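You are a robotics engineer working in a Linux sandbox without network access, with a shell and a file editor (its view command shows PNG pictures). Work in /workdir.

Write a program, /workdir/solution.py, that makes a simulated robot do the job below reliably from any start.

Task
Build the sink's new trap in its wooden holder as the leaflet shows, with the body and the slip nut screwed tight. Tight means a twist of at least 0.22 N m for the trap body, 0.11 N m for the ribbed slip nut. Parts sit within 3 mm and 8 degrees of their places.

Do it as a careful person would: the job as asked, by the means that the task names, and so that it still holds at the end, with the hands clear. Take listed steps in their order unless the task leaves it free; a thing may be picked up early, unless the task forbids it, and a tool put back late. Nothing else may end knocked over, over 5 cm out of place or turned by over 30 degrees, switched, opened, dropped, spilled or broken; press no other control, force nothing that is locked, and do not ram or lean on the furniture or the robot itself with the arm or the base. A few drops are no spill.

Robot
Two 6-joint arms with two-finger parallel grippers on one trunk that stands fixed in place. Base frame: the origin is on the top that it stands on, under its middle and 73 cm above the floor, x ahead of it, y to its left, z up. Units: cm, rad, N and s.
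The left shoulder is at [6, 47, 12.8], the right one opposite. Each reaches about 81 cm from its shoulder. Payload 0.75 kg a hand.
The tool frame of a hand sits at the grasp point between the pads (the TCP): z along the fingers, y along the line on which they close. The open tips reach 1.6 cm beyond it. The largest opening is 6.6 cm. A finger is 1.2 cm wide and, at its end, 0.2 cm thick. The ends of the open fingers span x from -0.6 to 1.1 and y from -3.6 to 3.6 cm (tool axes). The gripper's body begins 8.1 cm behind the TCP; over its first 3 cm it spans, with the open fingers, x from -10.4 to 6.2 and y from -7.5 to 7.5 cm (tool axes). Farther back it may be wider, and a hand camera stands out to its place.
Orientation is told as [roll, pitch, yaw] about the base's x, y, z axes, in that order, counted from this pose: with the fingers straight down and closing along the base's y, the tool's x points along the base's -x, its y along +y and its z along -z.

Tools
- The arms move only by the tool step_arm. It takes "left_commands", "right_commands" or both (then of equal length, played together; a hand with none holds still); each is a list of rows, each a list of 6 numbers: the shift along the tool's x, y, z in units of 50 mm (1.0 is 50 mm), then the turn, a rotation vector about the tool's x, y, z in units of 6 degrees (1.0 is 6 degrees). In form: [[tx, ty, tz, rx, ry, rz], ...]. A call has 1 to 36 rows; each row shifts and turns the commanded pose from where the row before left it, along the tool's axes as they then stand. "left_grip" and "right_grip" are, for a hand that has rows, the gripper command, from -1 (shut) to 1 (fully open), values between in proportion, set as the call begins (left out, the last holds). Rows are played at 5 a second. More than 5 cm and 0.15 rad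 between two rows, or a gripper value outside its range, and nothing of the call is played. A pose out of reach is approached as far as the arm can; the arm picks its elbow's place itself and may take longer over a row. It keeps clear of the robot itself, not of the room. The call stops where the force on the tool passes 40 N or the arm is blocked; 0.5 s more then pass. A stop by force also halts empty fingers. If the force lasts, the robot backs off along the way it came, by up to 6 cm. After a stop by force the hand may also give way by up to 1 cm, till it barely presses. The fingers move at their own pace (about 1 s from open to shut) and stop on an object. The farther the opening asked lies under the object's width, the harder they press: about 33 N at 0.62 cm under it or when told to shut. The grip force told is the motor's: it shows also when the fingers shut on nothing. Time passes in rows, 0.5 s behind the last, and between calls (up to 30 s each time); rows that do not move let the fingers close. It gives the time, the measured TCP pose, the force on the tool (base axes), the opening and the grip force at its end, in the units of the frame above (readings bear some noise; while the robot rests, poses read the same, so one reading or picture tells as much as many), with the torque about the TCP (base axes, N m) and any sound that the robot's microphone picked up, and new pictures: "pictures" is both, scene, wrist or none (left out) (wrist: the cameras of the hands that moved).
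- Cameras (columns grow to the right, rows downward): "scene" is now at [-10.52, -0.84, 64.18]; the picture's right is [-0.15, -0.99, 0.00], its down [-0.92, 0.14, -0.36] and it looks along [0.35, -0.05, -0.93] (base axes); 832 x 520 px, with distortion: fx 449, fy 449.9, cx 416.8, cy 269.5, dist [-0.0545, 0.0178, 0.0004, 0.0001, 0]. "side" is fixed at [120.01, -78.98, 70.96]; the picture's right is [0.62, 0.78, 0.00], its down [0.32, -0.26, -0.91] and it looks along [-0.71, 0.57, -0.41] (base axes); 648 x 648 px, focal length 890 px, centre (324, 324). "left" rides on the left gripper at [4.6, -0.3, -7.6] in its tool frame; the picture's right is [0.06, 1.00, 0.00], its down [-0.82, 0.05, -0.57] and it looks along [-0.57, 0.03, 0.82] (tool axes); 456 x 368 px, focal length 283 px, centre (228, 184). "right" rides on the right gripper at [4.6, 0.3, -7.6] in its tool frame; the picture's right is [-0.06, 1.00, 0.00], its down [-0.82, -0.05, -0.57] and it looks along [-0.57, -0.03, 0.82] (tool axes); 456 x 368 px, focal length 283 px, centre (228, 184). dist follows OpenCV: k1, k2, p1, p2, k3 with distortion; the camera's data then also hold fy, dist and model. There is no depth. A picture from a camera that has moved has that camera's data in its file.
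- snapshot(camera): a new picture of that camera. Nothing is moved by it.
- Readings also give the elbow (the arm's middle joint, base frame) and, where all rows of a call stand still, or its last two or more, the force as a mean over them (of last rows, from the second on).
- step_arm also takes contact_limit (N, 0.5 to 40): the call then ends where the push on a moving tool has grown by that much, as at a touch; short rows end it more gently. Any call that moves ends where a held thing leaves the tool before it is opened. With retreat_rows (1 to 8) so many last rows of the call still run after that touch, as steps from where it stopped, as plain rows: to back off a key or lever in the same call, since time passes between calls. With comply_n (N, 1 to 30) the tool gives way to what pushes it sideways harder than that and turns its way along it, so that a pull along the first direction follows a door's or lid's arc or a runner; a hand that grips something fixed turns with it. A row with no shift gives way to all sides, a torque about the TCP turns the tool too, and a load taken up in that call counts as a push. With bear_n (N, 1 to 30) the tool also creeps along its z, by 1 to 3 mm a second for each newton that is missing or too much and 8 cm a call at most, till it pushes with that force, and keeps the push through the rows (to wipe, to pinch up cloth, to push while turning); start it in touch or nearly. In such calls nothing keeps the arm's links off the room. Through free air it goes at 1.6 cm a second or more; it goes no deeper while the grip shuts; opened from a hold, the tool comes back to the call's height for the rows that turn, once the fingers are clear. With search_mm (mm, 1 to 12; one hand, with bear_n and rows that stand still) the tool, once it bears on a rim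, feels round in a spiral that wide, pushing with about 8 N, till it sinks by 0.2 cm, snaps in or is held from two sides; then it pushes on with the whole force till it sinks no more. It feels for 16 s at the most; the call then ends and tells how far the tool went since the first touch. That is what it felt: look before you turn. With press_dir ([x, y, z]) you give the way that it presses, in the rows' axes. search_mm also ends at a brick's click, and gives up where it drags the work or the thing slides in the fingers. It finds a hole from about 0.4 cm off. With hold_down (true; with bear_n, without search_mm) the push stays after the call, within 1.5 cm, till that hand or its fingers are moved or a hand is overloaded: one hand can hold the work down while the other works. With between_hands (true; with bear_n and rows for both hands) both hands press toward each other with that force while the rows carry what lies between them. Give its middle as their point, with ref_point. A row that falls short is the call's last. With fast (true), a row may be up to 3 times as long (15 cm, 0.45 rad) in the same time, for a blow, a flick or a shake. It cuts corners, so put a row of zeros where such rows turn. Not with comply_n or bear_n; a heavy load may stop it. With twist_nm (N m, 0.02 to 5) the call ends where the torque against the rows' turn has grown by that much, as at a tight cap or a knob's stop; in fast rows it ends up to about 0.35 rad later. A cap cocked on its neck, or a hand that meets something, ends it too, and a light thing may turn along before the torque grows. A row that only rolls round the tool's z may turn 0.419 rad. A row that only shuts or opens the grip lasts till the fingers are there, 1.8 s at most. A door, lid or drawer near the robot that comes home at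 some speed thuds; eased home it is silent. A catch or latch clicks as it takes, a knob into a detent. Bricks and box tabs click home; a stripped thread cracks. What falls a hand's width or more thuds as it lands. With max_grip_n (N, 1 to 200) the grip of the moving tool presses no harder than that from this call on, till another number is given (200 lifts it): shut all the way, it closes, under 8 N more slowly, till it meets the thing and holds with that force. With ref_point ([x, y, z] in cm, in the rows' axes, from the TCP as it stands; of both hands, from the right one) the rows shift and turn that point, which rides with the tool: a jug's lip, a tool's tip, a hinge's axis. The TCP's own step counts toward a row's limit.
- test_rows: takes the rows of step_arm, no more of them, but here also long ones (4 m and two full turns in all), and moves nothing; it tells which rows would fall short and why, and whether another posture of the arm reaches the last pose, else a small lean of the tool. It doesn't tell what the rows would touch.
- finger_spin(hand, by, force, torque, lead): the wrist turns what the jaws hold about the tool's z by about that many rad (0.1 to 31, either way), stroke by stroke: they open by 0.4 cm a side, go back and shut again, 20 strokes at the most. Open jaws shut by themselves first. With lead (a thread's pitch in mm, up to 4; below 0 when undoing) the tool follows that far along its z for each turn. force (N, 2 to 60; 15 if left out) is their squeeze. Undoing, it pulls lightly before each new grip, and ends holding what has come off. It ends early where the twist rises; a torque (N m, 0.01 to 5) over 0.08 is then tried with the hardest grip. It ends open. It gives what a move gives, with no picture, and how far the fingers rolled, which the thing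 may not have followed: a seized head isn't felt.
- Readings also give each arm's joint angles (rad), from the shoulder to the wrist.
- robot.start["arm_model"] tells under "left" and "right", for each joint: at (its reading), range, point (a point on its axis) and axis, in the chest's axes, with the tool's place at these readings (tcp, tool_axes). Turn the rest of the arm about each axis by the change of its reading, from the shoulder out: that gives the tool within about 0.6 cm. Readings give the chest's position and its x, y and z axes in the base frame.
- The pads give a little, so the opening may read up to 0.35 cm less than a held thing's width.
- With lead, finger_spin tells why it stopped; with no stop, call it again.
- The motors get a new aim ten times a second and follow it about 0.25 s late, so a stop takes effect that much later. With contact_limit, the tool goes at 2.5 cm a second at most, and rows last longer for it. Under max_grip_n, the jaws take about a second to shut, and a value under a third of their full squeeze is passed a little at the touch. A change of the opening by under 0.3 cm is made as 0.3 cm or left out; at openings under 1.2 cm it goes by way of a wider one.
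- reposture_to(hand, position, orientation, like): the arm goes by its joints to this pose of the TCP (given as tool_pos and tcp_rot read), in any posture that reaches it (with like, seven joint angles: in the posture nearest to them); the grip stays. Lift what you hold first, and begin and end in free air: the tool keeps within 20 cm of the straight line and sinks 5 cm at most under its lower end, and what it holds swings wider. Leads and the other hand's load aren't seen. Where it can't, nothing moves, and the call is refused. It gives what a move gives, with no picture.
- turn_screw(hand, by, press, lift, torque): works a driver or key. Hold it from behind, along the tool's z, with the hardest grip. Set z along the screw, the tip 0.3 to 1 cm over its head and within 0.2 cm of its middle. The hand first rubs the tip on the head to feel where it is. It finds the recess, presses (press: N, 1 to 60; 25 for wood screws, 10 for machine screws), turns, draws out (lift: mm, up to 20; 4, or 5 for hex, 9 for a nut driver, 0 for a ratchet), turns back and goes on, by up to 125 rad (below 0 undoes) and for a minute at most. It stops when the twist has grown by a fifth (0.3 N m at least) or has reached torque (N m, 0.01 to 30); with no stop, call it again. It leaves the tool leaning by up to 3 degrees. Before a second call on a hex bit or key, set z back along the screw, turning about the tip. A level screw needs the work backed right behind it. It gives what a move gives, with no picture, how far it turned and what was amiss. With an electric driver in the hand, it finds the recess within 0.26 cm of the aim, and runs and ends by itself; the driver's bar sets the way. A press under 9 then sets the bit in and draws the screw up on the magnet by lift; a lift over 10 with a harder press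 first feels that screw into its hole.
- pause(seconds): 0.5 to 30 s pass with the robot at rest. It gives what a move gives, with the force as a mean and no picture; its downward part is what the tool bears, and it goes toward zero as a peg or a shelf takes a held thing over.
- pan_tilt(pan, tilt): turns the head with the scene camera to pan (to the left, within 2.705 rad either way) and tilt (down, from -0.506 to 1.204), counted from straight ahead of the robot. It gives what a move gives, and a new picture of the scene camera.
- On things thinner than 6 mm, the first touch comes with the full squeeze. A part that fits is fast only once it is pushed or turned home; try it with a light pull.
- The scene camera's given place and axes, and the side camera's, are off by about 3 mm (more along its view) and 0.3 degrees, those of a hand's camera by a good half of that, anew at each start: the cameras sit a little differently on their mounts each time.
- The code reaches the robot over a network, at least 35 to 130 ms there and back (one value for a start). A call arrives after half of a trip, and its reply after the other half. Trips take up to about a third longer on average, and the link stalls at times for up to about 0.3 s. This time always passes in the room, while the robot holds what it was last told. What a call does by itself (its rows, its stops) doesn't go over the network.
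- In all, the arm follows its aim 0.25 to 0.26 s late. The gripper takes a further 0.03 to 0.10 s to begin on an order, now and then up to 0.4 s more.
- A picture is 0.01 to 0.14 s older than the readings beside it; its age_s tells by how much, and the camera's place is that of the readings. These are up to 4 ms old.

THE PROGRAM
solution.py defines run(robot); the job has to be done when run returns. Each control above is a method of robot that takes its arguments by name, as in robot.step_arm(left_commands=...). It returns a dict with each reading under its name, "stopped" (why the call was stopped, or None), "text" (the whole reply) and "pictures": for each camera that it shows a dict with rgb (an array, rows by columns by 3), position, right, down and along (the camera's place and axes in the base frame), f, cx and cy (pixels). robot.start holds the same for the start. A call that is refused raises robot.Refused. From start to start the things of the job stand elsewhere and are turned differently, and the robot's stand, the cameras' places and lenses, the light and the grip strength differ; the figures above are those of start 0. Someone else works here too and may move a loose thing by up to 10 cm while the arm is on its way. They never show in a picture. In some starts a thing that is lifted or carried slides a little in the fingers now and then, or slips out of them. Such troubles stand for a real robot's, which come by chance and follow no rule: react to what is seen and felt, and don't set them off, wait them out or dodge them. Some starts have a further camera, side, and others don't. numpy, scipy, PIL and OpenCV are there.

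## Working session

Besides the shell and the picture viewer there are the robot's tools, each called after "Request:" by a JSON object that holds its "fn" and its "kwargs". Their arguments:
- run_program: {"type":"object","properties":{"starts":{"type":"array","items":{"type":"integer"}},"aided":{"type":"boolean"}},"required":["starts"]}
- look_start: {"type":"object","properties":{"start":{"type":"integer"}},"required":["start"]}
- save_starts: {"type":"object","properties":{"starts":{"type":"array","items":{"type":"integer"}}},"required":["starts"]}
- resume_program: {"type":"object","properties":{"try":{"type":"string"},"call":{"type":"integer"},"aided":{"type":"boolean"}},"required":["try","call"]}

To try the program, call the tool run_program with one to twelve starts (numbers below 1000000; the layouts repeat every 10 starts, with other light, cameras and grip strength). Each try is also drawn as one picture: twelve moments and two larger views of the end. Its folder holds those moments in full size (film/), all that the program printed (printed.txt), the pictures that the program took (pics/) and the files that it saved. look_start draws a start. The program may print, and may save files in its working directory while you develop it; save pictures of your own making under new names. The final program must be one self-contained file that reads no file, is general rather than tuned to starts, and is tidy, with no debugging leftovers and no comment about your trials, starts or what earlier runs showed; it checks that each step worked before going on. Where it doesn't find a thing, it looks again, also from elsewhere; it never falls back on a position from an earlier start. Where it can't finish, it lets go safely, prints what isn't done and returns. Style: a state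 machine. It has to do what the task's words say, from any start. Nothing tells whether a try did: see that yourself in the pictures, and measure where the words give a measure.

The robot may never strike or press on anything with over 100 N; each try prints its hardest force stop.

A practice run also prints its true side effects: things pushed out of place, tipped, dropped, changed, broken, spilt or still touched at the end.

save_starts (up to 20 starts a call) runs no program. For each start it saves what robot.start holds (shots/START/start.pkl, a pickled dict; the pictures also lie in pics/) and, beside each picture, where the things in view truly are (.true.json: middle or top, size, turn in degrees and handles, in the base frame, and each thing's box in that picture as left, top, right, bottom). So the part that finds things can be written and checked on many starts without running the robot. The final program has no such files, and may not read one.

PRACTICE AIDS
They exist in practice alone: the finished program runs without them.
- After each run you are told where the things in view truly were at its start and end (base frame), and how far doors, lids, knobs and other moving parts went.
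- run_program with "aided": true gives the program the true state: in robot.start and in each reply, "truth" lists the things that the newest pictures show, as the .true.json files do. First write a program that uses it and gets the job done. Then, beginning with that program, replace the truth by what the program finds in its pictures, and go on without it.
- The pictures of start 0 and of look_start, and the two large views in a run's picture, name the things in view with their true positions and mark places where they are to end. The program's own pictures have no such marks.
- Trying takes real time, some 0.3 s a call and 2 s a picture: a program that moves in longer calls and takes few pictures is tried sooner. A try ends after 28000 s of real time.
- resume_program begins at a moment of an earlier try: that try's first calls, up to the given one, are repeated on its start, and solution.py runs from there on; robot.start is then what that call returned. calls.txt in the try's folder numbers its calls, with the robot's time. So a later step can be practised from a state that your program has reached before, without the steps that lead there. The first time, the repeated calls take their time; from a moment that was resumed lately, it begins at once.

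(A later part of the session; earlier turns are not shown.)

View /workdir/runs/085_start178/o038_stray.jpg

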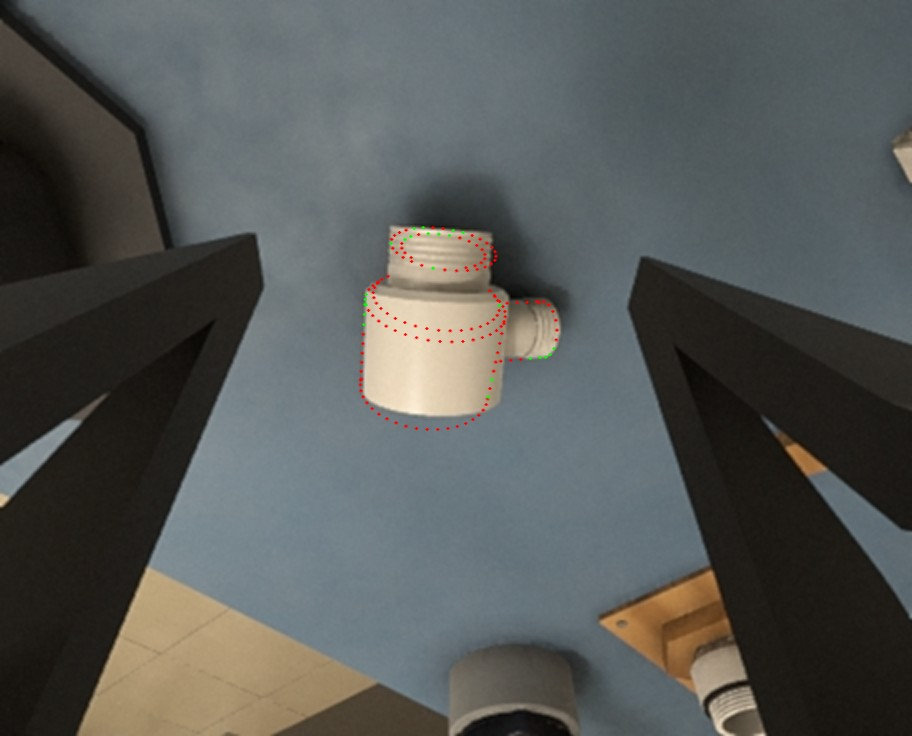

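```bash
cd /workdir/dev; ls; wc -l s*.py; cat mk.sh; cat stop.txt; cat drops.txt; cat resume.txt; cat dev0.py dev1.py
```

```text
a1.py
a2.py
a3.py
bak1
bak2
bak3
base0.py
c1.py
c2.py
c3.py
c4.py
c4b.py
c5.py
c6.py
c7.py
c8.py
c9.py
d1.py
d2.py
dev0.py
dev1.py
dim.json
dims.py
dm.py
dm1.py
dm2.py
dm3.py
drops.txt
drops_table.txt
e1.py
e10.py
e11.py
e2.py
e3.py
e4.py
e5.py
e6.py
e7.py
e8.py
e9.py
ed.py
h1.py
hy1.py
j1.py
j2.py
l1.py
last.sh
lib.py
log.txt
mk.sh
mont.py
patch_hover.py
patch_land.py
patch_seal.py
queue.txt
r1.py
r2.py
r3.py
r4.py
r5.py
r6.py
r7.py
rest1.py
resume.txt
rp.py
rp1.py
rp2.py
s10_geom.py
s20_parts.py
s30_view.py
s35_fit.py
s40_hand.py
s50_scene.py
s60_bench.py
s70_plan.py
s80_job.py
shapes0.py
show.sh
slides.py
slips.py
stop.txt
sumry.sh
sv.py
t1.py
t2.py
t3.py
t4.py
tr.py
u1.py
u2.py
u3.py
u4.py
x0.py
x1.py
yaw1.py
yaw2.py
yaw3.py
   242 s10_geom.py
   162 s20_parts.py
   123 s30_view.py
    96 s35_fit.py
   346 s40_hand.py
   126 s50_scene.py
   225 s60_bench.py
   227 s70_plan.py
   494 s80_job.py
    42 shapes0.py
    18 slides.py
    14 slips.py
    19 sv.py
  2134 total
#!/bin/bash
# mk.sh extra files...
cd /workdir/dev
cat s[0-9][0-9]_*.py "$@" > ../solution.py
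python3 -m py_compile ../solution.py
pipe_choose setback 30
body:ABD
075_start136 76
# ---------------------------------------------------------------- dev helpers
import pickle as _pk, time as _time
np.set_printoptions(suppress=True, linewidth=200, precision=2)
_f = open('log.txt', 'w')
def say(*a): _f.write(' '.join(str(x) for x in a)+'\n'); _f.flush()
NAMES={'trap cup':'cup','black seal':'seal','inlet pipe':'pipe','red washer':'washer','steel waste fitting':'fitting','trap body':'body','ribbed slip nut':'nut','seal rest':'rest'}
def true_frame(t):
    c=np.array(t['centre'],float); a=math.radians(t['yaw'])
    c[2]=t['foot_top_z'][0]
    if t['name']=='trap body': c[:2]-=1.25*np.array([math.cos(a),math.sin(a)])
    return pose(c,about_z(a))
def overlay(v,bodies,occ=(),sc=2):
    im=cv2.resize(v.rgb[:,:,::-1].astype(np.uint8),None,fx=sc,fy=sc,interpolation=cv2.INTER_CUBIC)
    for b in bodies:
        P,T=v.outline(b,list(bodies)+list(occ),5)
        if not len(P): continue
        px,n=v.trace(b.frame,P,T); o,w=v.find_edges(px,n,2.0)
        for p,oo,ww in zip(px,o,w):
            col=(0,255,0) if ww>0 and abs(oo)<0.7 else (0,0,255)
            cv2.circle(im,(int((p[0]+.5)*sc*16-8),int((p[1]+.5)*sc*16-8)),14,col,-1,cv2.LINE_AA,4)
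    return im
_n=[0]
def shot(tag,v,bodies,occ=()):
    _n[0]+=1; cv2.imwrite('o%03d_%s.jpg'%(_n[0],tag),overlay(v,bodies,occ),[cv2.IMWRITE_JPEG_QUALITY,90]); return _n[0]
def tw(t): return 'mm %s deg %s'%(np.round(t[:3]*10,1),np.round(np.degrees(t[3:]),1))
def brief(r,h):
    keys=[k for k in r if k not in ('text','pictures','truth','time','stopped') and not k.startswith(('left_','right_','chest','head')) and 'joints allow' not in k]
    return 't%.1f F%s T%s w%.2f g%.0f stop=%s %s'%(r['time'],r[h+'_wrist_force'],r[h+'_ft_torque'],r[h+'_width'],r[h+'_grasp_force'],r['stopped'],{k:r[k] for k in keys})
class Rec:
    """records calls"""
    def __init__(s,robot): s._r=robot; s.start=robot.start; s.Refused=robot.Refused; s.log=[]
    def __getattr__(s,n):
        f=getattr(s._r,n)
        def g(**k):
            r=f(**k); s.log.append((n,k,{a:b for a,b in r.items() if a!='pictures'})); return r
        return g
    def dump(s,extra=None): _pk.dump(({k:v for k,v in s.start.items() if k!='pictures'},s.log,extra),open('rec.pkl','wb'))
# ---- dev wrapper: logging, checkpoints, resume
import io as _io, os as _os, traceback as _tb, builtins as _bi
_T0=_time.time(); _G=globals()
def print(*a): _bi.print(*a); say('!!',*a)
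class Counted:
    def __init__(s,robot,n=0): s._r=robot; s.start=robot.start; s.Refused=robot.Refused; s.n=n; s.t=robot.start.get('time',0); s.truth={}; s.last=None
    def __getattr__(s,k):
        f=getattr(s._r,k)
        def g(**kw):
            s.n+=1; r=f(**kw); s.t=r.get('time',s.t); s.last=r
            for t in r.get('truth',[]): s.truth[NAMES.get(t['name'],t['name'])]=t
            if r.get('stopped'): say('      STOP',s.n,r['stopped'][:150])
            if k=='test_rows' and 'short' in r['text']: say('      test',r['text'][:200])
            for key in r:
                if 'sound' in key or 'heard' in key: say('      SOUND',s.n,key,r[key])
            return r
        return g
def _pid(o):
    if isinstance(o,Counted): return 'robot'
    if isinstance(o,type) and _G.get(o.__name__) is o and o.__module__==Job.__module__: return 'cls:'+o.__name__
    if isinstance(o,list):
        for k,v in SHAPES.items():
            if o is v: return 'shape:'+k
    if isinstance(o,np.ndarray) and o.size>50000: return 'big'
def _dump(job,state,path):
    p=_pk.Pickler(open(path,'wb')); p.persistent_id=_pid; p.dump((job,state))
def _load(path,robot):
    u=_pk.Unpickler(open(path,'rb')); u.persistent_load=lambda i:robot if i=='robot' else None if i=='big' else _G[i[4:]] if i.startswith('cls:') else SHAPES[i[6:]]
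    return u.load()
_look=Bench.look; _tag=['']
def _look2(s,hand):
    t0=_time.process_time(); p0=hand.pose; v=_look(s,hand); bs=[b for b in s.things.values() if b.seen>=8]; txt=''
    if hand.held:
        h=hand.held; txt='[%s %.2f/%d at %s ax %s] '%(h.name,h.support,h.seen,h.frame[:3,3],np.degrees(h.frame[:2,2]).round(1))
        r=v.riders; v.riders=r[:1]; n=shot(_tag[0],v,bs+[Body(h.name,h.pieces,v.frame@inverse(hand.mount)@h.frame)],s.bodies()); v.riders=r
    else: n=shot(_tag[0],v,bs,s.bodies())
    d=twist_between(p0,hand.pose)
    say('   look',n,hand.side[0],txt+' '.join('%s %.2f/%d'%(b.name,b.support,b.seen) for b in bs),'| d %.1fmm %.1fdeg'%(norm(d[:3])*10,math.degrees(norm(d[3:]))),'%.1fs'%(_time.process_time()-t0))
    return v
Bench.look=_look2
def _wrap(cls,name,fmt):
    f=getattr(cls,name)
    def g(s,*a,**k):
        t0=_time.process_time(); r=f(s,*a,**k); m=fmt(s,a,r,_time.process_time()-t0)
        if m: say('     ',m)
        return r
    g.__name__=name; setattr(cls,name,g)
_trace=[]
_sh=Hand.shift
def _shift(s,*a,**k):
    import sys; r=_sh(s,*a,**k); _trace.append((s.pose,s.push))
    if sys._getframe(1).f_code.co_name in('place','free_seal'): say('      shift',(np.array(a[0][:3])*10).round(1),'->',((s.load[:3,3] if s.held else carry(s.pose,(0.35,0,1.6)))-_B[0].axis(0)).round(2),'F%.1f'%s.push)
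    return r
_B=[None]
Hand.shift=_shift
def _steps(s,t):
    f=s.held.frame if s.held else np.eye(4); o=' '.join('(%.1f %.1f %.1f|%.0f)'%(*((p@f-t@f)[:3,3]*10),F) for p,F in _trace[-14:]); _trace.clear(); return o
_wrap(Hand,'lower_to',lambda s,a,r,t:(len(_trace),_trace.clear(),'lower %s mm F%.1f %s'%((-s.miss(a[0])*10).round(1),s.push,'' if r else 'BLOCKED'))[2])
_wrap(Hand,'land',lambda s,a,r,t:'land '+_steps(s,a[0]))
def _sag(s,a,r,t):
    d=twist_between(s.aim,s.reading); b=s.arm.bearing(s.aim[:3,3]); Rz=about_z(-b)
    return 'move %s reach %.0f z %.0f roll %.1f sag %s %s miss %s'%(s.side[0],norm((s.aim[:3,3]-s.arm.shoulder)[:2]),s.aim[2,3],s.arm.roll(s.aim),(Rz@d[:3]*10).round(1),np.degrees(Rz@d[3:]).round(1),(-s.miss(a[-1])*10).round(1))
_wrap(Hand,'move',_sag)
_wrap(Hand,'open',lambda s,a,r,t:a and a[0]<6 and 'open %.2f w%.2f %s'%(a[0],s.opening,[s.robot.truth.get('seal',{}).get(k) for k in('centre','tilt')]))
_rise=Hand.rise
def _rise2(s,h):
    p=s.pose; r=_rise(s,h); d=twist_between(p,s.pose); Rz=about_z(-s.arm.bearing(p[:3,3])); _trace.clear()
    say('      rise %.1f reach %.0f: %s %s'%(h,norm((p[:3,3]-s.arm.shoulder)[:2]),(Rz@d[:3]*10).round(1),np.degrees(Rz@d[3:]).round(1))); return r
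Hand.rise=_rise2
_J=[]; _call=Hand.call
def _call2(s,rows,*a,**k):
    r=_call(s,rows,*a,**k); _J.append(dict(side=s.side,aim=s.aim,reading=s.reading,joints=s.joints,cmd=s.arm.joints_for(s.aim),got=s.arm.joints_for(s.reading),push=s.push,w=s.opening,rows=rows,stopped=r['stopped'],tag=_tag[0],n=s.robot.n)); return r
Hand.call=_call2
def nextparam():
    L=open('/workdir/dev/queue.txt').read().strip().split('\n'); n=int(L[0]); return eval(L[1+len([d for d in _os.listdir('/workdir/runs') if int(d[:3])>n])-1])
_dk=[]
def _dark(s,a,r,t):
    _dk.append(r)
    if len(_dk)%len(SEAL_LIES)==0:
        D=np.reshape(_dk,(-1,len(SEAL_LIES))); v=a[0]; _pk.dump(dict(rgb=v.rgb.astype(np.uint8),view={k:x for k,x in vars(v).items() if k in('frame','focal','centre','dist','size','doubt')},cup=s.things['cup'].frame,truth=_R[0].truth.get('seal')),open('dark%03d.pkl'%_n[0],'wb'))
        m='dark flat %.2f best %d %.2f'%(D[-1,0],1+D[-1,1:].argmax(),D[-1,1:].max())
        if len(D)==3: M=D.mean(0); i=1+M[1:].argmax(); m+=' || MEAN flat %.2f best slant %d (az %.0f) %.2f true %s'%(M[0],(i-1)%5,(i-1)//5*22.5,M[i],[_R[0].truth.get('seal',{}).get(k) for k in('centre','tilt')]); _dk.clear()
        return m
_wrap(Bench,'darkness',_dark)
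_wrap(Job,'feel_for_pocket',lambda s,a,r,t:'pocket '+' '.join('%.1f/%.2f|%.0f'%(math.degrees(heading(p)),p[2,3],F) for p,F in _trace))
_wrap(Planner,'grip_for',lambda s,a,r,t:r and 'grip %s lean %.2f roll %.1f %.1fs'%(a[0].side,lean(r.pose()),a[0].arm.roll(r.pose()),t))
_wrap(Hand,'shut',lambda s,a,r,t:'shut w%.2f'%s.opening)
_wrap(Hand,'find_mount',lambda s,a,r,t:'mount %s %s'%(r,s.mount[:3,3]))
_wrap(Hand,'roll_by',lambda s,a,r,t:'roll %.2f -> %.2f T%.2f F%.1f %s'%(a[0],s.arm.roll(s.pose),s.twist,s.push,(s.pose@s.held.frame)[:3,3]))
_wrap(Planner,'route',lambda s,a,r,t:(r is None or t>1.5) and 'route %s to %s %.1fs'%(r and len(r),a[1][:3,3],t))
_wrap(Bench,'read_yaw',lambda s,a,r,t:'yaw %s %.1f'%(r,math.degrees(heading(s.things[a[1]].frame))%(60 if a[1]=='cup' else 360)))
def _found(s,a,r,t):
    shot('scan',a[0].view,[b for b in s.things.values()],s.bodies())
    return 'scan %d -> %s %.1fs'%(_n[0],' '.join('%s %s %.2f'%(b.name,b.frame[:3,3].round(1),b.support) for b in s.things.values()),t)
def _stray(s,a,r,t):
    shot('stray',a[0].view,[b for _,b in r[:1]],s.bodies())
    return 'stray %d -> %s %.1fs'%(_n[0],' | '.join('%.2f %s tilt %.0f h %.0f %.2f/%d'%(l,carry(b.frame,UP*PARTS[b.name].height/2).round(1),math.degrees(tilt_of(b.frame)),math.degrees(math.atan2(b.frame[1,2],b.frame[0,2])),b.support,b.seen) for l,b in r[:3]),t)
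_wrap(Bench,'find_stray',_stray)
_fs=Bench.find_stray
def _fs2(s,scan,name):
    _pk.dump(dict(pic=dict(rgb=scan.view.rgb.astype(np.uint8)),view={k:v for k,v in vars(scan.view).items() if k in('frame','focal','centre','dist','size','doubt')},riders=[(b.name,b.frame,[(vars(p)) for p in b.pieces] if b.name=='fingers' else None) for b in scan.view.riders],
        things={k:(b.frame,b.doubt) for k,b in s.things.items()},fixed=[(b.name,b.frame) for b in s.fixed],table=s.table,stack=s.stack,name=name,truth=_R[0].truth.get(name)),open('stray%03d.pkl'%(_n[0]+1),'wb'))
    return _fs(s,scan,name)
Bench.find_stray=_fs2; _R=[None]
_wrap(Planner,'free_spot',lambda s,a,r,t:'free spot %s %.1fs'%(r is not None and '%s tilt %.0f lean %.2f roll %.1f'%(r[:3,3],math.degrees(tilt_of(r)),lean(r@inverse(a[0].held.frame)),a[0].arm.roll(r@inverse(a[0].held.frame))),t))
_wrap(Bench,'find_parts',_found)
import random as _random
def _drop(job,mode,rng):
    hand=job.hand; part=job.part; p=hand.pose; frac=rng.uniform(0.35,0.9); way=None
    if mode in 'BC':
        seat=pose(job.bench.axis(part.lands)); above=part.mouth-part.lands+3.0
        turned=job.planner.turn_on_seat(hand,seat,above,np.arange(6)*math.pi/3)
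        if turned is not None:
            goal=raised(seat,above)@turned@inverse(hand.held.frame); way=job.planner.route(hand,goal)
            if mode=='C':
                hand.move(*way); job.see_hold(); goal=pose((rng.gauss(0,.25),rng.gauss(0,.25),-rng.uniform(0,2)))@goal; way=[goal]; frac=1.0
    if way is None:
        for _ in range(60):
            goal=pose((rng.uniform(-5,5),rng.uniform(-5,5),rng.uniform(0,4)))@p
            if mode in 'DE': goal=goal@pose(axes=leaning(rng.choice([-0.9,1.1,1.3]) if mode=='E' else rng.choice([-0.6,0.6,0.9])))
            if job.planner.room(hand,[goal])>1.5:
                way=job.planner.route(hand,goal)
                if way and hand.can_go(*way): break
        if mode in 'DE': frac=1.0
        if not way: way=[raised(p,1.0)]
    play=hand.play
    def split(aims,**k):
        n=min(len(aims)-1,max(1,int(len(aims)*frac))); r=play(aims[:n],**k); return r or play(aims[n:]+aims[-1:]*2,opening=min(6.6,hand.opening+1.5),**k)
    hand.play=split
    try: hand.move(*way)
    finally: del hand.play
    hand.open(); hand.shut(part.force); say('   DROP',mode,'from',hand.load[:3,3]); job.feel_hold()
    return job.place
def run(robot):
    R=Counted(robot); state=None; _R[0]=R
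    if robot.start.get('time',1)>0.5:
        d,n=open('/workdir/dev/resume.txt').read().split()[:2]; R.n=int(n)
        job,name=_load('/workdir/runs/%s/ck%s.pkl'%(d,n),R); state=getattr(job,name)
        if not hasattr(job,'detours'): job.detours=collections.Counter(); job.guesses=[]
        job.bench.fixed=[Body(b.name,SHAPES[b.name],b.frame) for b in job.bench.fixed]
        if _os.path.exists('/workdir/dev/patch.py'): 
            env=dict(_G,job=job,state=state); exec(open('/workdir/dev/patch.py').read(),env); state=env['state']
    else: job=Job(R); state=job.survey
    _B[0]=job.bench
    stop=open('/workdir/dev/stop.txt').read().split() if _os.path.exists('/workdir/dev/stop.txt') else []
    plan=open('/workdir/dev/drops.txt').read().split() if _os.path.exists('/workdir/dev/drops.txt') else []
    rng=_random.Random(int(abs(robot.start['left_tool_pos'][0]*100)))
    if not hasattr(job,'dropped'): job.dropped=[]
    while state:
        modes=dict(w.split(':') for w in plan if ':' in w)
        if 'table' in plan and job.todo and (job.name not in modes or job.name in job.dropped and (job.detours[job.name]>8 and not job.hand.held or state==job.place or state==job.pick and job.name!='seal' and tilt_of(job.grip.body.frame)<0.01)):
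            if job.hand.held: job.attempt(job.set_down)
            say('== TABLE DONE',job.name,job.detours[job.name],R.truth.get(job.name)); job.todo.pop(0); job.guesses=[]; state=job.choose; continue
        if state==job.place and job.name in modes and job.name not in job.dropped:
            job.dropped.append(job.name); mode=rng.choice(modes[job.name])
            def drop(): return _drop(job,mode,rng)
            state=job.attempt(drop); continue
        _tag[0]=job.name+'_'+state.__name__
        t=R.truth.get(job.name); b=job.bench.things.get(job.name) if state.__name__!='choose' else None
        if state.__name__=='choose' and job.bench.stack: t=R.truth.get(job.bench.stack[-1]); b=job.bench.things.get(job.bench.stack[-1])
        say('== %s %s call %d t %.0f real %.0f cpu %.0f'%(job.name,state.__name__,R.n,R.t,_time.time()-_T0,_time.process_time()),job.hand.side,
            'est %s %.1fdeg'%((b.frame[:3,3]-job.bench.axis(0)*(b.name in job.bench.stack)),math.degrees(lean(b.frame))) if b else '','true %s yaw %s tilt %s'%(t['centre'],t['yaw'],t['tilt']) if t else '')
        _dump(job,state.__name__,'ck%d.pkl'%R.n)
        if _tag[0] in stop or ('setback' in stop and sum(job.detours.values())>=int(stop[stop.index('setback')+1])): break
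        try: state=job.attempt(state)
        except Exception: say(_tb.format_exc()); raise
    _pk.dump(_J,open('joints.pkl','wb'))
    say('END todo',job.todo,'setbacks',dict(job.detours),'calls',R.n,'t %.0f real %.0f'%(R.t,_time.time()-_T0))
```

```bash
cd /workdir/dev; cat s10_geom.py s20_parts.py
```

```text
import collections
import contextlib
import copy
import itertools
import math

import cv2
import numpy as np
from scipy.linalg import block_diag
from scipy.spatial import ConvexHull
from scipy.spatial.transform import Rotation

# ---------------------------------------------------------------- geometry
# Lengths are in cm, angles in rad; a pose is a 4 x 4 matrix.

UP = np.array([0.0, 0.0, 1.0])
FINGERS_DOWN = np.diag([-1.0, 1.0, -1.0])


def pose(position=(0.0, 0.0, 0.0), axes=None):
    out = np.eye(4)
    out[:3, 3] = position
    if axes is not None:
        out[:3, :3] = axes
    return out


def turn(vector):
    return Rotation.from_rotvec(vector).as_matrix()


def turn_vector(axes):
    return Rotation.from_matrix(axes).as_rotvec()


def about_z(angle):
    return turn(UP * angle)


def inverse(frame):
    return pose(-frame[:3, :3].T @ frame[:3, 3], frame[:3, :3].T)


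def carry(frame, points):
    return np.asarray(points, float) @ frame[:3, :3].T + frame[:3, 3]


def nudged(frame, twist):
    """The frame shifted by twist[:3] and turned about its own origin by twist[3:]."""
    return pose(frame[:3, 3] + twist[:3], turn(twist[3:]) @ frame[:3, :3])


def twist_between(first, second):
    return np.r_[second[:3, 3] - first[:3, 3], turn_vector(second[:3, :3] @ first[:3, :3].T)]


def wrap(angle, period=2 * math.pi):
    return (angle + period / 2) % period - period / 2


def norm(vector):
    return float(np.linalg.norm(vector))


def unit(vectors):
    return vectors / np.maximum(np.linalg.norm(vectors, axis=-1, keepdims=True), 1e-9)


def heading(frame):
    return math.atan2(frame[1, 0], frame[0, 0])


def lean(frame):
    return math.acos(min(1.0, abs(frame[2, 2])))


def turn_onto(first, second):
    """The least rotation that lays one direction on another."""
    axis = np.cross(first, second)
    return turn(unit(axis) * math.atan2(norm(axis), float(first @ second)))


def lever(arm):
    """Turns a twist about one point into the twist about a point that lies this far from it."""
    out = np.eye(6)
    out[:3, 3:] = np.cross(np.eye(3), arm).T
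    return out


def spread(level=0.0, height=0.0, tilt=0.0, yaw=0.0):
    """The covariance of a twist with these standard deviations."""
    return np.diag(np.array([level, level, height, tilt, tilt, yaw]) ** 2 + 1e-10)


def raised(frame, height):
    return pose(frame[:3, 3] + UP * height, frame[:3, :3])


def distance(planes, points):
    """How far points lie outside a convex block, given by its planes; below zero inside."""
    return (points @ planes[:, :-1].T + planes[:, -1]).max(-1)


def circle(count, start=0.0):
    angles = start + np.arange(count) * 2 * math.pi / count
    return np.c_[np.cos(angles), np.sin(angles), np.zeros(count)]


# ---------------------------------------------------------------- shapes
# A piece gives points on its edges with their tangents, and tells which points it hides from an eye.
# Its bulk lies within its convex blocks, which are spanned by its corners.

SKIN = 0.03
ROOMY = 4.0


def planes_round(points):
    return np.unique(np.round(ConvexHull(points).equations, 5), axis=0)


class Round:
    """A turned piece about z: circular edges (r, z), outlined walls (r, z0, z1), tubes (r_in, r_out, z0, z1)."""

    def __init__(self, rims=(), walls=(), tubes=(), frame=None):
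        self.rims, self.walls, self.tubes = rims, walls, tubes
        self.frame = np.eye(4) if frame is None else frame
        rings = [circle(12) * outer * 1.02 + UP * height
                 for _, outer, low, high in tubes for height in np.linspace(low, high, 2 + int((high - low) / 2.5))]
        self.corners = carry(self.frame, np.reshape(rings, (-1, 3)))
        self.blocks = [planes_round(self.corners)] if tubes else []

    def edges(self, eye, step):
        eye = carry(inverse(self.frame), eye)
        points, tangents = [np.zeros((0, 3))], [np.zeros((0, 3))]
        for radius, height in self.rims:
            out = circle(max(12, int(2 * math.pi * round(radius, 1) / step)))
            points.append(out * radius + UP * height)
            tangents.append(np.cross(UP, out))
        reach, bearing = math.hypot(eye[0], eye[1]), math.atan2(eye[1], eye[0])
        for radius, low, high in self.walls:
            if reach > 1.15 * radius:
                count = max(2, int(round(high - low, 1) / step))
                heights = low + (high - low) * (np.arange(count) + 0.5) / count
                for side in (-1, 1):
                    foot = circle(1, bearing + side * math.acos(radius / reach)) * radius
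                    points.append(foot + heights[:, None] * UP)
                    tangents.append(np.tile(UP, (count, 1)))
        return carry(self.frame, np.vstack(points)), np.vstack(tangents) @ self.frame[:3, :3].T

    def hides(self, points, eye):
        back = inverse(self.frame)
        points = carry(back, points)
        ray = carry(back, eye) - points
        rise = np.where(np.abs(ray[:, 2]) < 1e-6, 1e-6, ray[:, 2])
        nearest = -(points[:, :2] * ray[:, :2]).sum(1) / np.maximum((ray[:, :2] ** 2).sum(1), 1e-9)
        hidden = np.zeros(len(points), bool)

        def reach(share):
            return np.hypot(points[:, 0] + share * ray[:, 0], points[:, 1] + share * ray[:, 1])

        for inner, outer, low, high in self.tubes:
            a, b = (low + SKIN - points[:, 2]) / rise, (high - SKIN - points[:, 2]) / rise
            first, last = np.maximum(np.minimum(a, b), 0.0), np.minimum(np.maximum(a, b), 1.0)
            hidden |= ((first < last) & (reach(np.clip(nearest, first, last)) < outer - SKIN)
                       & (np.maximum(reach(first), reach(last)) > inner + SKIN))
        return hidden


class Flat:
    """A piece with straight edges (pairs of points) and convex blocks (their corners)."""

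    def __init__(self, lines=(), blocks=()):
        self.lines = [np.array(line, float) for line in lines]
        self.corners = np.vstack([np.zeros((0, 3))] + list(blocks))
        self.blocks = [planes_round(block) for block in blocks]

    def edges(self, eye, step):
        points, tangents = [np.zeros((0, 3))], [np.zeros((0, 3))]
        for first, last in self.lines:
            count = max(2, int(round(norm(last - first), 1) / step))
            points.append(first + (last - first) * ((np.arange(count) + 0.5) / count)[:, None])
            tangents.append(np.tile(unit(last - first), (count, 1)))
        return np.vstack(points), np.vstack(tangents)

    def hides(self, points, eye):
        hidden = np.zeros(len(points), bool)
        for planes in self.blocks:
            start = points @ planes[:, :3].T + planes[:, 3] + SKIN
            slope = (eye - points) @ planes[:, :3].T
            share = -start / np.where(np.abs(slope) < 1e-9, 1e-9, slope)
            first = np.where(slope <= -1e-9, share, 0.0).max(1).clip(0.0)
            last = np.where(slope > -1e-9, share, 1.0).min(1).clip(None, 1.0)
            hidden |= first < last
        return hidden


def loop(corners):
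    return [(corners[i], corners[(i + 1) % len(corners)]) for i in range(len(corners))]


def hexagon(across_flats, height, start=0.0):
    return circle(6, start) * across_flats / math.sqrt(3) + UP * height


def oblong(length, width, height):
    return np.array([(x * length / 2, y * width / 2, height) for x, y in ((1, 1), (-1, 1), (-1, -1), (1, -1))])


def prism(lower, upper):
    return Flat(loop(lower) + loop(upper) + list(zip(lower, upper)), [np.vstack([lower, upper])])


class Body:
    """A shape (a list of pieces) at a pose; doubt is the covariance of that pose, as a twist."""

    def __init__(self, name, pieces, frame, doubt=None):
        self.name, self.pieces, self.frame = name, pieces, frame
        self.doubt = spread() if doubt is None else doubt
        self.corners = np.vstack([piece.corners for piece in pieces])
        self.radius = np.linalg.norm(self.corners, axis=1).max(initial=0.0)
        self.support, self.seen = 0.0, 0

    def edges(self, eye, step):
        eye = carry(inverse(self.frame), eye)
        found = [piece.edges(eye, step) for piece in self.pieces]
        return np.vstack([points for points, _ in found]), np.vstack([tangents for _, tangents in found])

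    def hides(self, points, eye):
        back = inverse(self.frame)
        points, eye = carry(back, points), carry(back, eye)
        hidden = np.linalg.norm(np.cross(unit(points - eye), eye), axis=1) < self.radius
        if hidden.any():
            hidden[hidden] = np.any([piece.hides(points[hidden], eye) for piece in self.pieces], axis=0)
        return hidden

    def clearance(self, points):
        """How far the nearest of these points is from it, about."""
        points = carry(inverse(self.frame), points)
        points = points[np.linalg.norm(points, axis=1) < self.radius + ROOMY]
        return min(distance(planes, points).min(initial=ROOMY) for piece in self.pieces for planes in piece.blocks)


# ---------------------------------------------------------------- the things


def cup_shape():
    lower, upper = hexagon(4.0, 0.1, math.pi / 6), hexagon(4.0, 1.55, math.pi / 6)
    return [Round(rims=[(2.105, 6.0), (2.45, 6.0), (2.9, 4.6), (2.9, 2.4)], walls=[(2.9, 2.4, 4.6)],
                  tubes=[(2.105, 2.45, 4.5, 6.0), (2.105, 2.9, 2.4, 4.6), (0, 2.55, 2.0, 2.5), (0, 2.2, 1.55, 2.1)]),
            Flat(loop(lower) + list(zip(lower, upper)), [np.vstack([lower, upper])])]


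def seal_shape():
    return [Round(rims=[(2.49, 0.31), (2.91, 0.31), (2.49, 0.09), (2.91, 0.09)], tubes=[(2.49, 2.91, 0.09, 0.31)])]


def body_shape():
    return [Round(rims=[(1.645, 6.7), (2.055, 6.8), (2.9, 4.3), (2.9, 0.0), (2.6, 4.6)], walls=[(2.9, 0.0, 4.3)],
                  tubes=[(1.75, 2.055, 6.0, 6.8), (1.645, 2.055, 4.3, 6.7), (1.3, 2.9, 0.0, 4.3), (1.3, 2.6, 0.0, 4.6)]),
            Round(rims=[(1.29, 5.41)], walls=[(1.29, 2.9, 5.41)], tubes=[(0, 1.29, 2.0, 5.41)],
                  frame=pose((0, 0, 2.72), turn([0, math.pi / 2, 0])))]


def pipe_shape():
    return [Round(rims=[(1.335, 7.5), (1.5, 7.5), (1.6, 0.1)], walls=[(1.6, 0.1, 7.4)],
                  tubes=[(1.335, 1.5, 0.0, 7.5), (1.335, 1.6, 0.1, 7.4)])]


def washer_shape():
    return [Round(rims=[(1.65, 0.72), (2.03, 0.8), (2.03, 0.0), (1.65, 0.08)],
                  tubes=[(1.65, 2.03, 0.08, 0.72), (1.74, 2.03, 0.0, 0.8)])]


def nut_shape():
    return [Round(rims=[(1.655, 2.4), (2.4, 2.4), (2.6, 2.2), (2.6, 0.0), (2.14, 0.0)], walls=[(2.6, 0.0, 2.2)],
                  tubes=[(1.655, 2.4, 2.2, 2.4), (2.14, 2.57, 0.0, 2.2)])]


def fitting_shape():
    return [Round(rims=[(2.735, 3.89), (2.0, 3.71), (1.27, 0.0), (1.87, 1.55)], walls=[(1.27, 0.0, 1.55), (1.87, 1.55, 2.9)],
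                  tubes=[(0, 1.27, 0.0, 1.65), (0, 1.87, 1.55, 3.6), (0, 2.3, 3.25, 3.6), (0, 2.735, 3.6, 3.71)])]


def holder_shape():
    start = math.pi / 2
    foot, top = hexagon(8.41, 0.56, start), hexagon(8.41, 2.02, start)
    floor, throat, mouth = hexagon(4.14, 0.56, start), hexagon(4.14, 1.78, start), hexagon(4.48, 2.02, start)
    under, plate = oblong(14.92, 11.44, 0.0), oblong(14.92, 11.44, 0.56)
    rings = (foot, top, floor, throat, mouth)
    sides = [np.array([ring[j] for ring in rings for j in (i, (i + 1) % 6)]) for i in range(6)]
    lines = [line for ring in rings + (under, plate) for line in loop(ring)]
    screws = [Round(rims=[(0.45, 0.6)], frame=pose(spot)) for spot in oblong(12.58, 9.1, 0.0)]
    return [Flat(lines, [np.vstack([under, plate])] + sides)] + screws


def leaflet_shape():
    """It leans back along x from its bottom edge."""
    return [Flat(blocks=[[(x, y, z) for x, z in ((0, 0), (19.3, 0), (13.5, 26.5), (19.3, 26.5)) for y in (-21, 21)]])]


def post(foot, top, radius):
    return np.vstack([circle(10) * radius + end for end in (foot, top)])


def finger_shape(opening):
    """Both fingers in the tool's frame, a little too fat, with the edges that the hand's camera sees."""
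    lines, blocks = [], []
    for side in (-1, 1):
        pad = opening / 2
        lines += [[(0.756, side * pad, 1.6), (-0.05, side * pad, 1.6)],
                  [(-0.15, side * pad, 1.6), (-0.677, side * pad, -1.5)],
                  [(0.856, side * (pad + 0.15), 1.6), (1.298, side * (pad + 1.577), -1.0)]]
        blocks.append([(x, side * (pad + y), z) for z, xs, ys in ((1.7, (-0.25, 0.96), (-0.08, 0.35)),
                                                                  (-5.0, (-1.4, 2.1), (-0.08, 4.0)))
                       for x in xs for y in ys])
    return Flat(lines), Flat(blocks=blocks)


PAD = np.array([0.3, 0.0, 1.2])


def hand_points(opening):
    """Points all over the hand, in the tool's frame."""
    fingers = [(x * (1 + 0.16 * back) + 0.35, side * (opening / 2 + y * (0.3 + 0.5 * min(back, 7.0))), 1.6 - back)
               for back in np.arange(0.0, 9.0, 1.2) for x in (-0.55, 0.55) for y in (0, 1) for side in (-1, 1)]
    x, y = (grid.ravel() for grid in np.meshgrid(np.linspace(-10.4, 6.2, 9), np.linspace(-7.5, 7.5, 9)))
    cross = (np.abs(y) < 4) | (np.abs(x) < 3)
    body = [np.c_[x, y, np.full(len(x), -back)][cross] for back in (7.5, 11.0, 15.0)]
    return np.vstack([fingers] + body + [circle(10) * 4.5 - UP * back for back in (19.0, 23.0)])


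SHAPES = {"holder": holder_shape(), "rest": [prism(oblong(2.75, 8.47, 0.0), oblong(2.75, 8.47, 1.2))],
          "cup": cup_shape(), "seal": seal_shape(), "body": body_shape(), "pipe": pipe_shape(),
          "washer": washer_shape(), "nut": nut_shape(), "fitting": fitting_shape(),
          "leaflet": leaflet_shape(),
          "pole": [Flat(blocks=[post((0, 0, 0), (0, 0, 4), 5.2), post((0, 0, 4), (-0.5, 0, 11), 3.8),
                                post((-0.8, 0, 11), (-13.5, 0, 50), 2.0)])],
          "arm foot": [Flat(blocks=[post((0, 0, 0), (0, 0, 1.5), 11.0), post((0, 0, 0), (0, 0, 16), 6.5),
                                    post((-14, 0, 0), (-10, 0, 7), 7.0)])]}

# grip: the tool's height over the part's foot; force: of that grip; width: the least opening that holds it.
# on: the part that guides it. The foot's height over the table: mouth where it meets that part, lands where it
# comes to rest, home at the end. twist: what tight means, in N m.
# least: the share of its edges that a true sighting finds at the least.
Part = collections.namedtuple("Part", "colour height grip force width on mouth lands home twist least")
PARTS = {"cup": Part("pale", 6.0, 5.3, 200, 3.6, "holder", 2.02, 0.56, 0.56, 0.0, 0.5),
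         "seal": Part("dark", 0.4, 1.45, 200, 0.12, "cup", 6.75, 6.6, 5.16, 0.0, 0.45),
         "body": Part("pale", 6.8, 6.8, 200, 2.8, "cup", 6.56, 6.25, 5.6, 0.22, 0.5),
         "pipe": Part("pale", 7.5, 6.5, 200, 1.9, "body", 12.4, 10.2, 10.2, 0.0, 0.45),
         "washer": Part("red", 0.8, 1.75, 5, 2.8, "pipe", 17.7, 12.4, 12.4, 0.0, 0.42),
         "nut": Part("pale", 2.4, 2.2, 200, 3.8, "pipe", 17.7, 12.1, 11.17, 0.11, 0.48),
         "fitting": Part("pale", 3.9, 4.15, 200, 2.8, "pipe", 17.7, 16.1, 16.1, 0.0, 0.45)}

# The tilts at which a part that has fallen over comes to rest, each with where along its axis it is then gripped.
ON_SIDE, ON_NECK, UPSIDE_DOWN = math.pi / 2, 1.92, math.pi
FALLS = {"cup": {1.2: 3.5, ON_SIDE: 3.5, UPSIDE_DOWN: 3.5}, "seal": {},
         "body": {ON_SIDE: 6.0, ON_NECK: 5.7, UPSIDE_DOWN: 0.5}, "pipe": {ON_SIDE: 3.75},
         "washer": {ON_SIDE: 0.4}, "nut": {ON_SIDE: 1.1, UPSIDE_DOWN: 1.1}, "fitting": {1.19: 3.75, UPSIDE_DOWN: 2.0}}
TWO_ENDED = ("pipe", "washer")
SPOUT_DOWN = {ON_SIDE: 1.26, ON_NECK: 1.14}
THREAD_LEAD = 0.29
BODY_THREAD = math.radians(911)
SEAL_WALL = 2.65
REST_HEIGHT = 1.2

# How the seal may lie on the cup, in the cup's frame: flat on its shoulder, or else slanted over its rim.
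SEAL_LIES = [pose(UP * 4.6)] + [
    pose(low * aside + UP * height, turn(np.cross(UP, low) * tilt)) @ pose(UP * -0.2) for low in circle(16)
    for tilt, aside, height in ((0.26, 0.05, 5.6), (0.36, 0.3, 5.8), (0.38, 0.55, 5.8), (0.55, 0.8, 5.7), (0.72, 1.1, 5.55))]


def sighted(body):
    return body.support >= (PARTS[body.name].least if body.name in PARTS else 0.45)


def apart(first, second):
    return norm(first.frame[:3, 3] - second.frame[:3, 3])


def tilt_of(frame):
    return math.acos(np.clip(frame[2, 2], -1.0, 1.0))


def fallen(body):
    return bool(FALLS[body.name]) and tilt_of(body.frame) > 0.6


def resting(name, axes):
    """The pose of a part, so turned, that rests on the table with its middle over the origin."""
    lowest = 0.0 if axes[2, 2] > 0.999 else (Body(name, SHAPES[name], pose()).corners @ axes[2]).min()
    return pose(np.r_[-axes[:2, 2] * PARTS[name].height / 2, -lowest], axes)


def ways_to_rest(name, tilts):
    """For each way in which a part may rest at these tilts, its poses about the origin."""
    ways = [[pose(UP * REST_HEIGHT)]] if name == "seal" else []
    for tilt in tilts:
        on_end = abs(math.sin(tilt)) < 0.1
        yaws = [0.0] if on_end and name != "body" else np.arange(24) * math.pi / 12
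        for spin in (-SPOUT_DOWN[tilt], SPOUT_DOWN[tilt]) if name == "body" and not on_end else (0.0,):
            ways.append([resting(name, about_z(yaw) @ turn([0, tilt, 0]) @ about_z(spin)) for yaw in yaws])
    return ways
```

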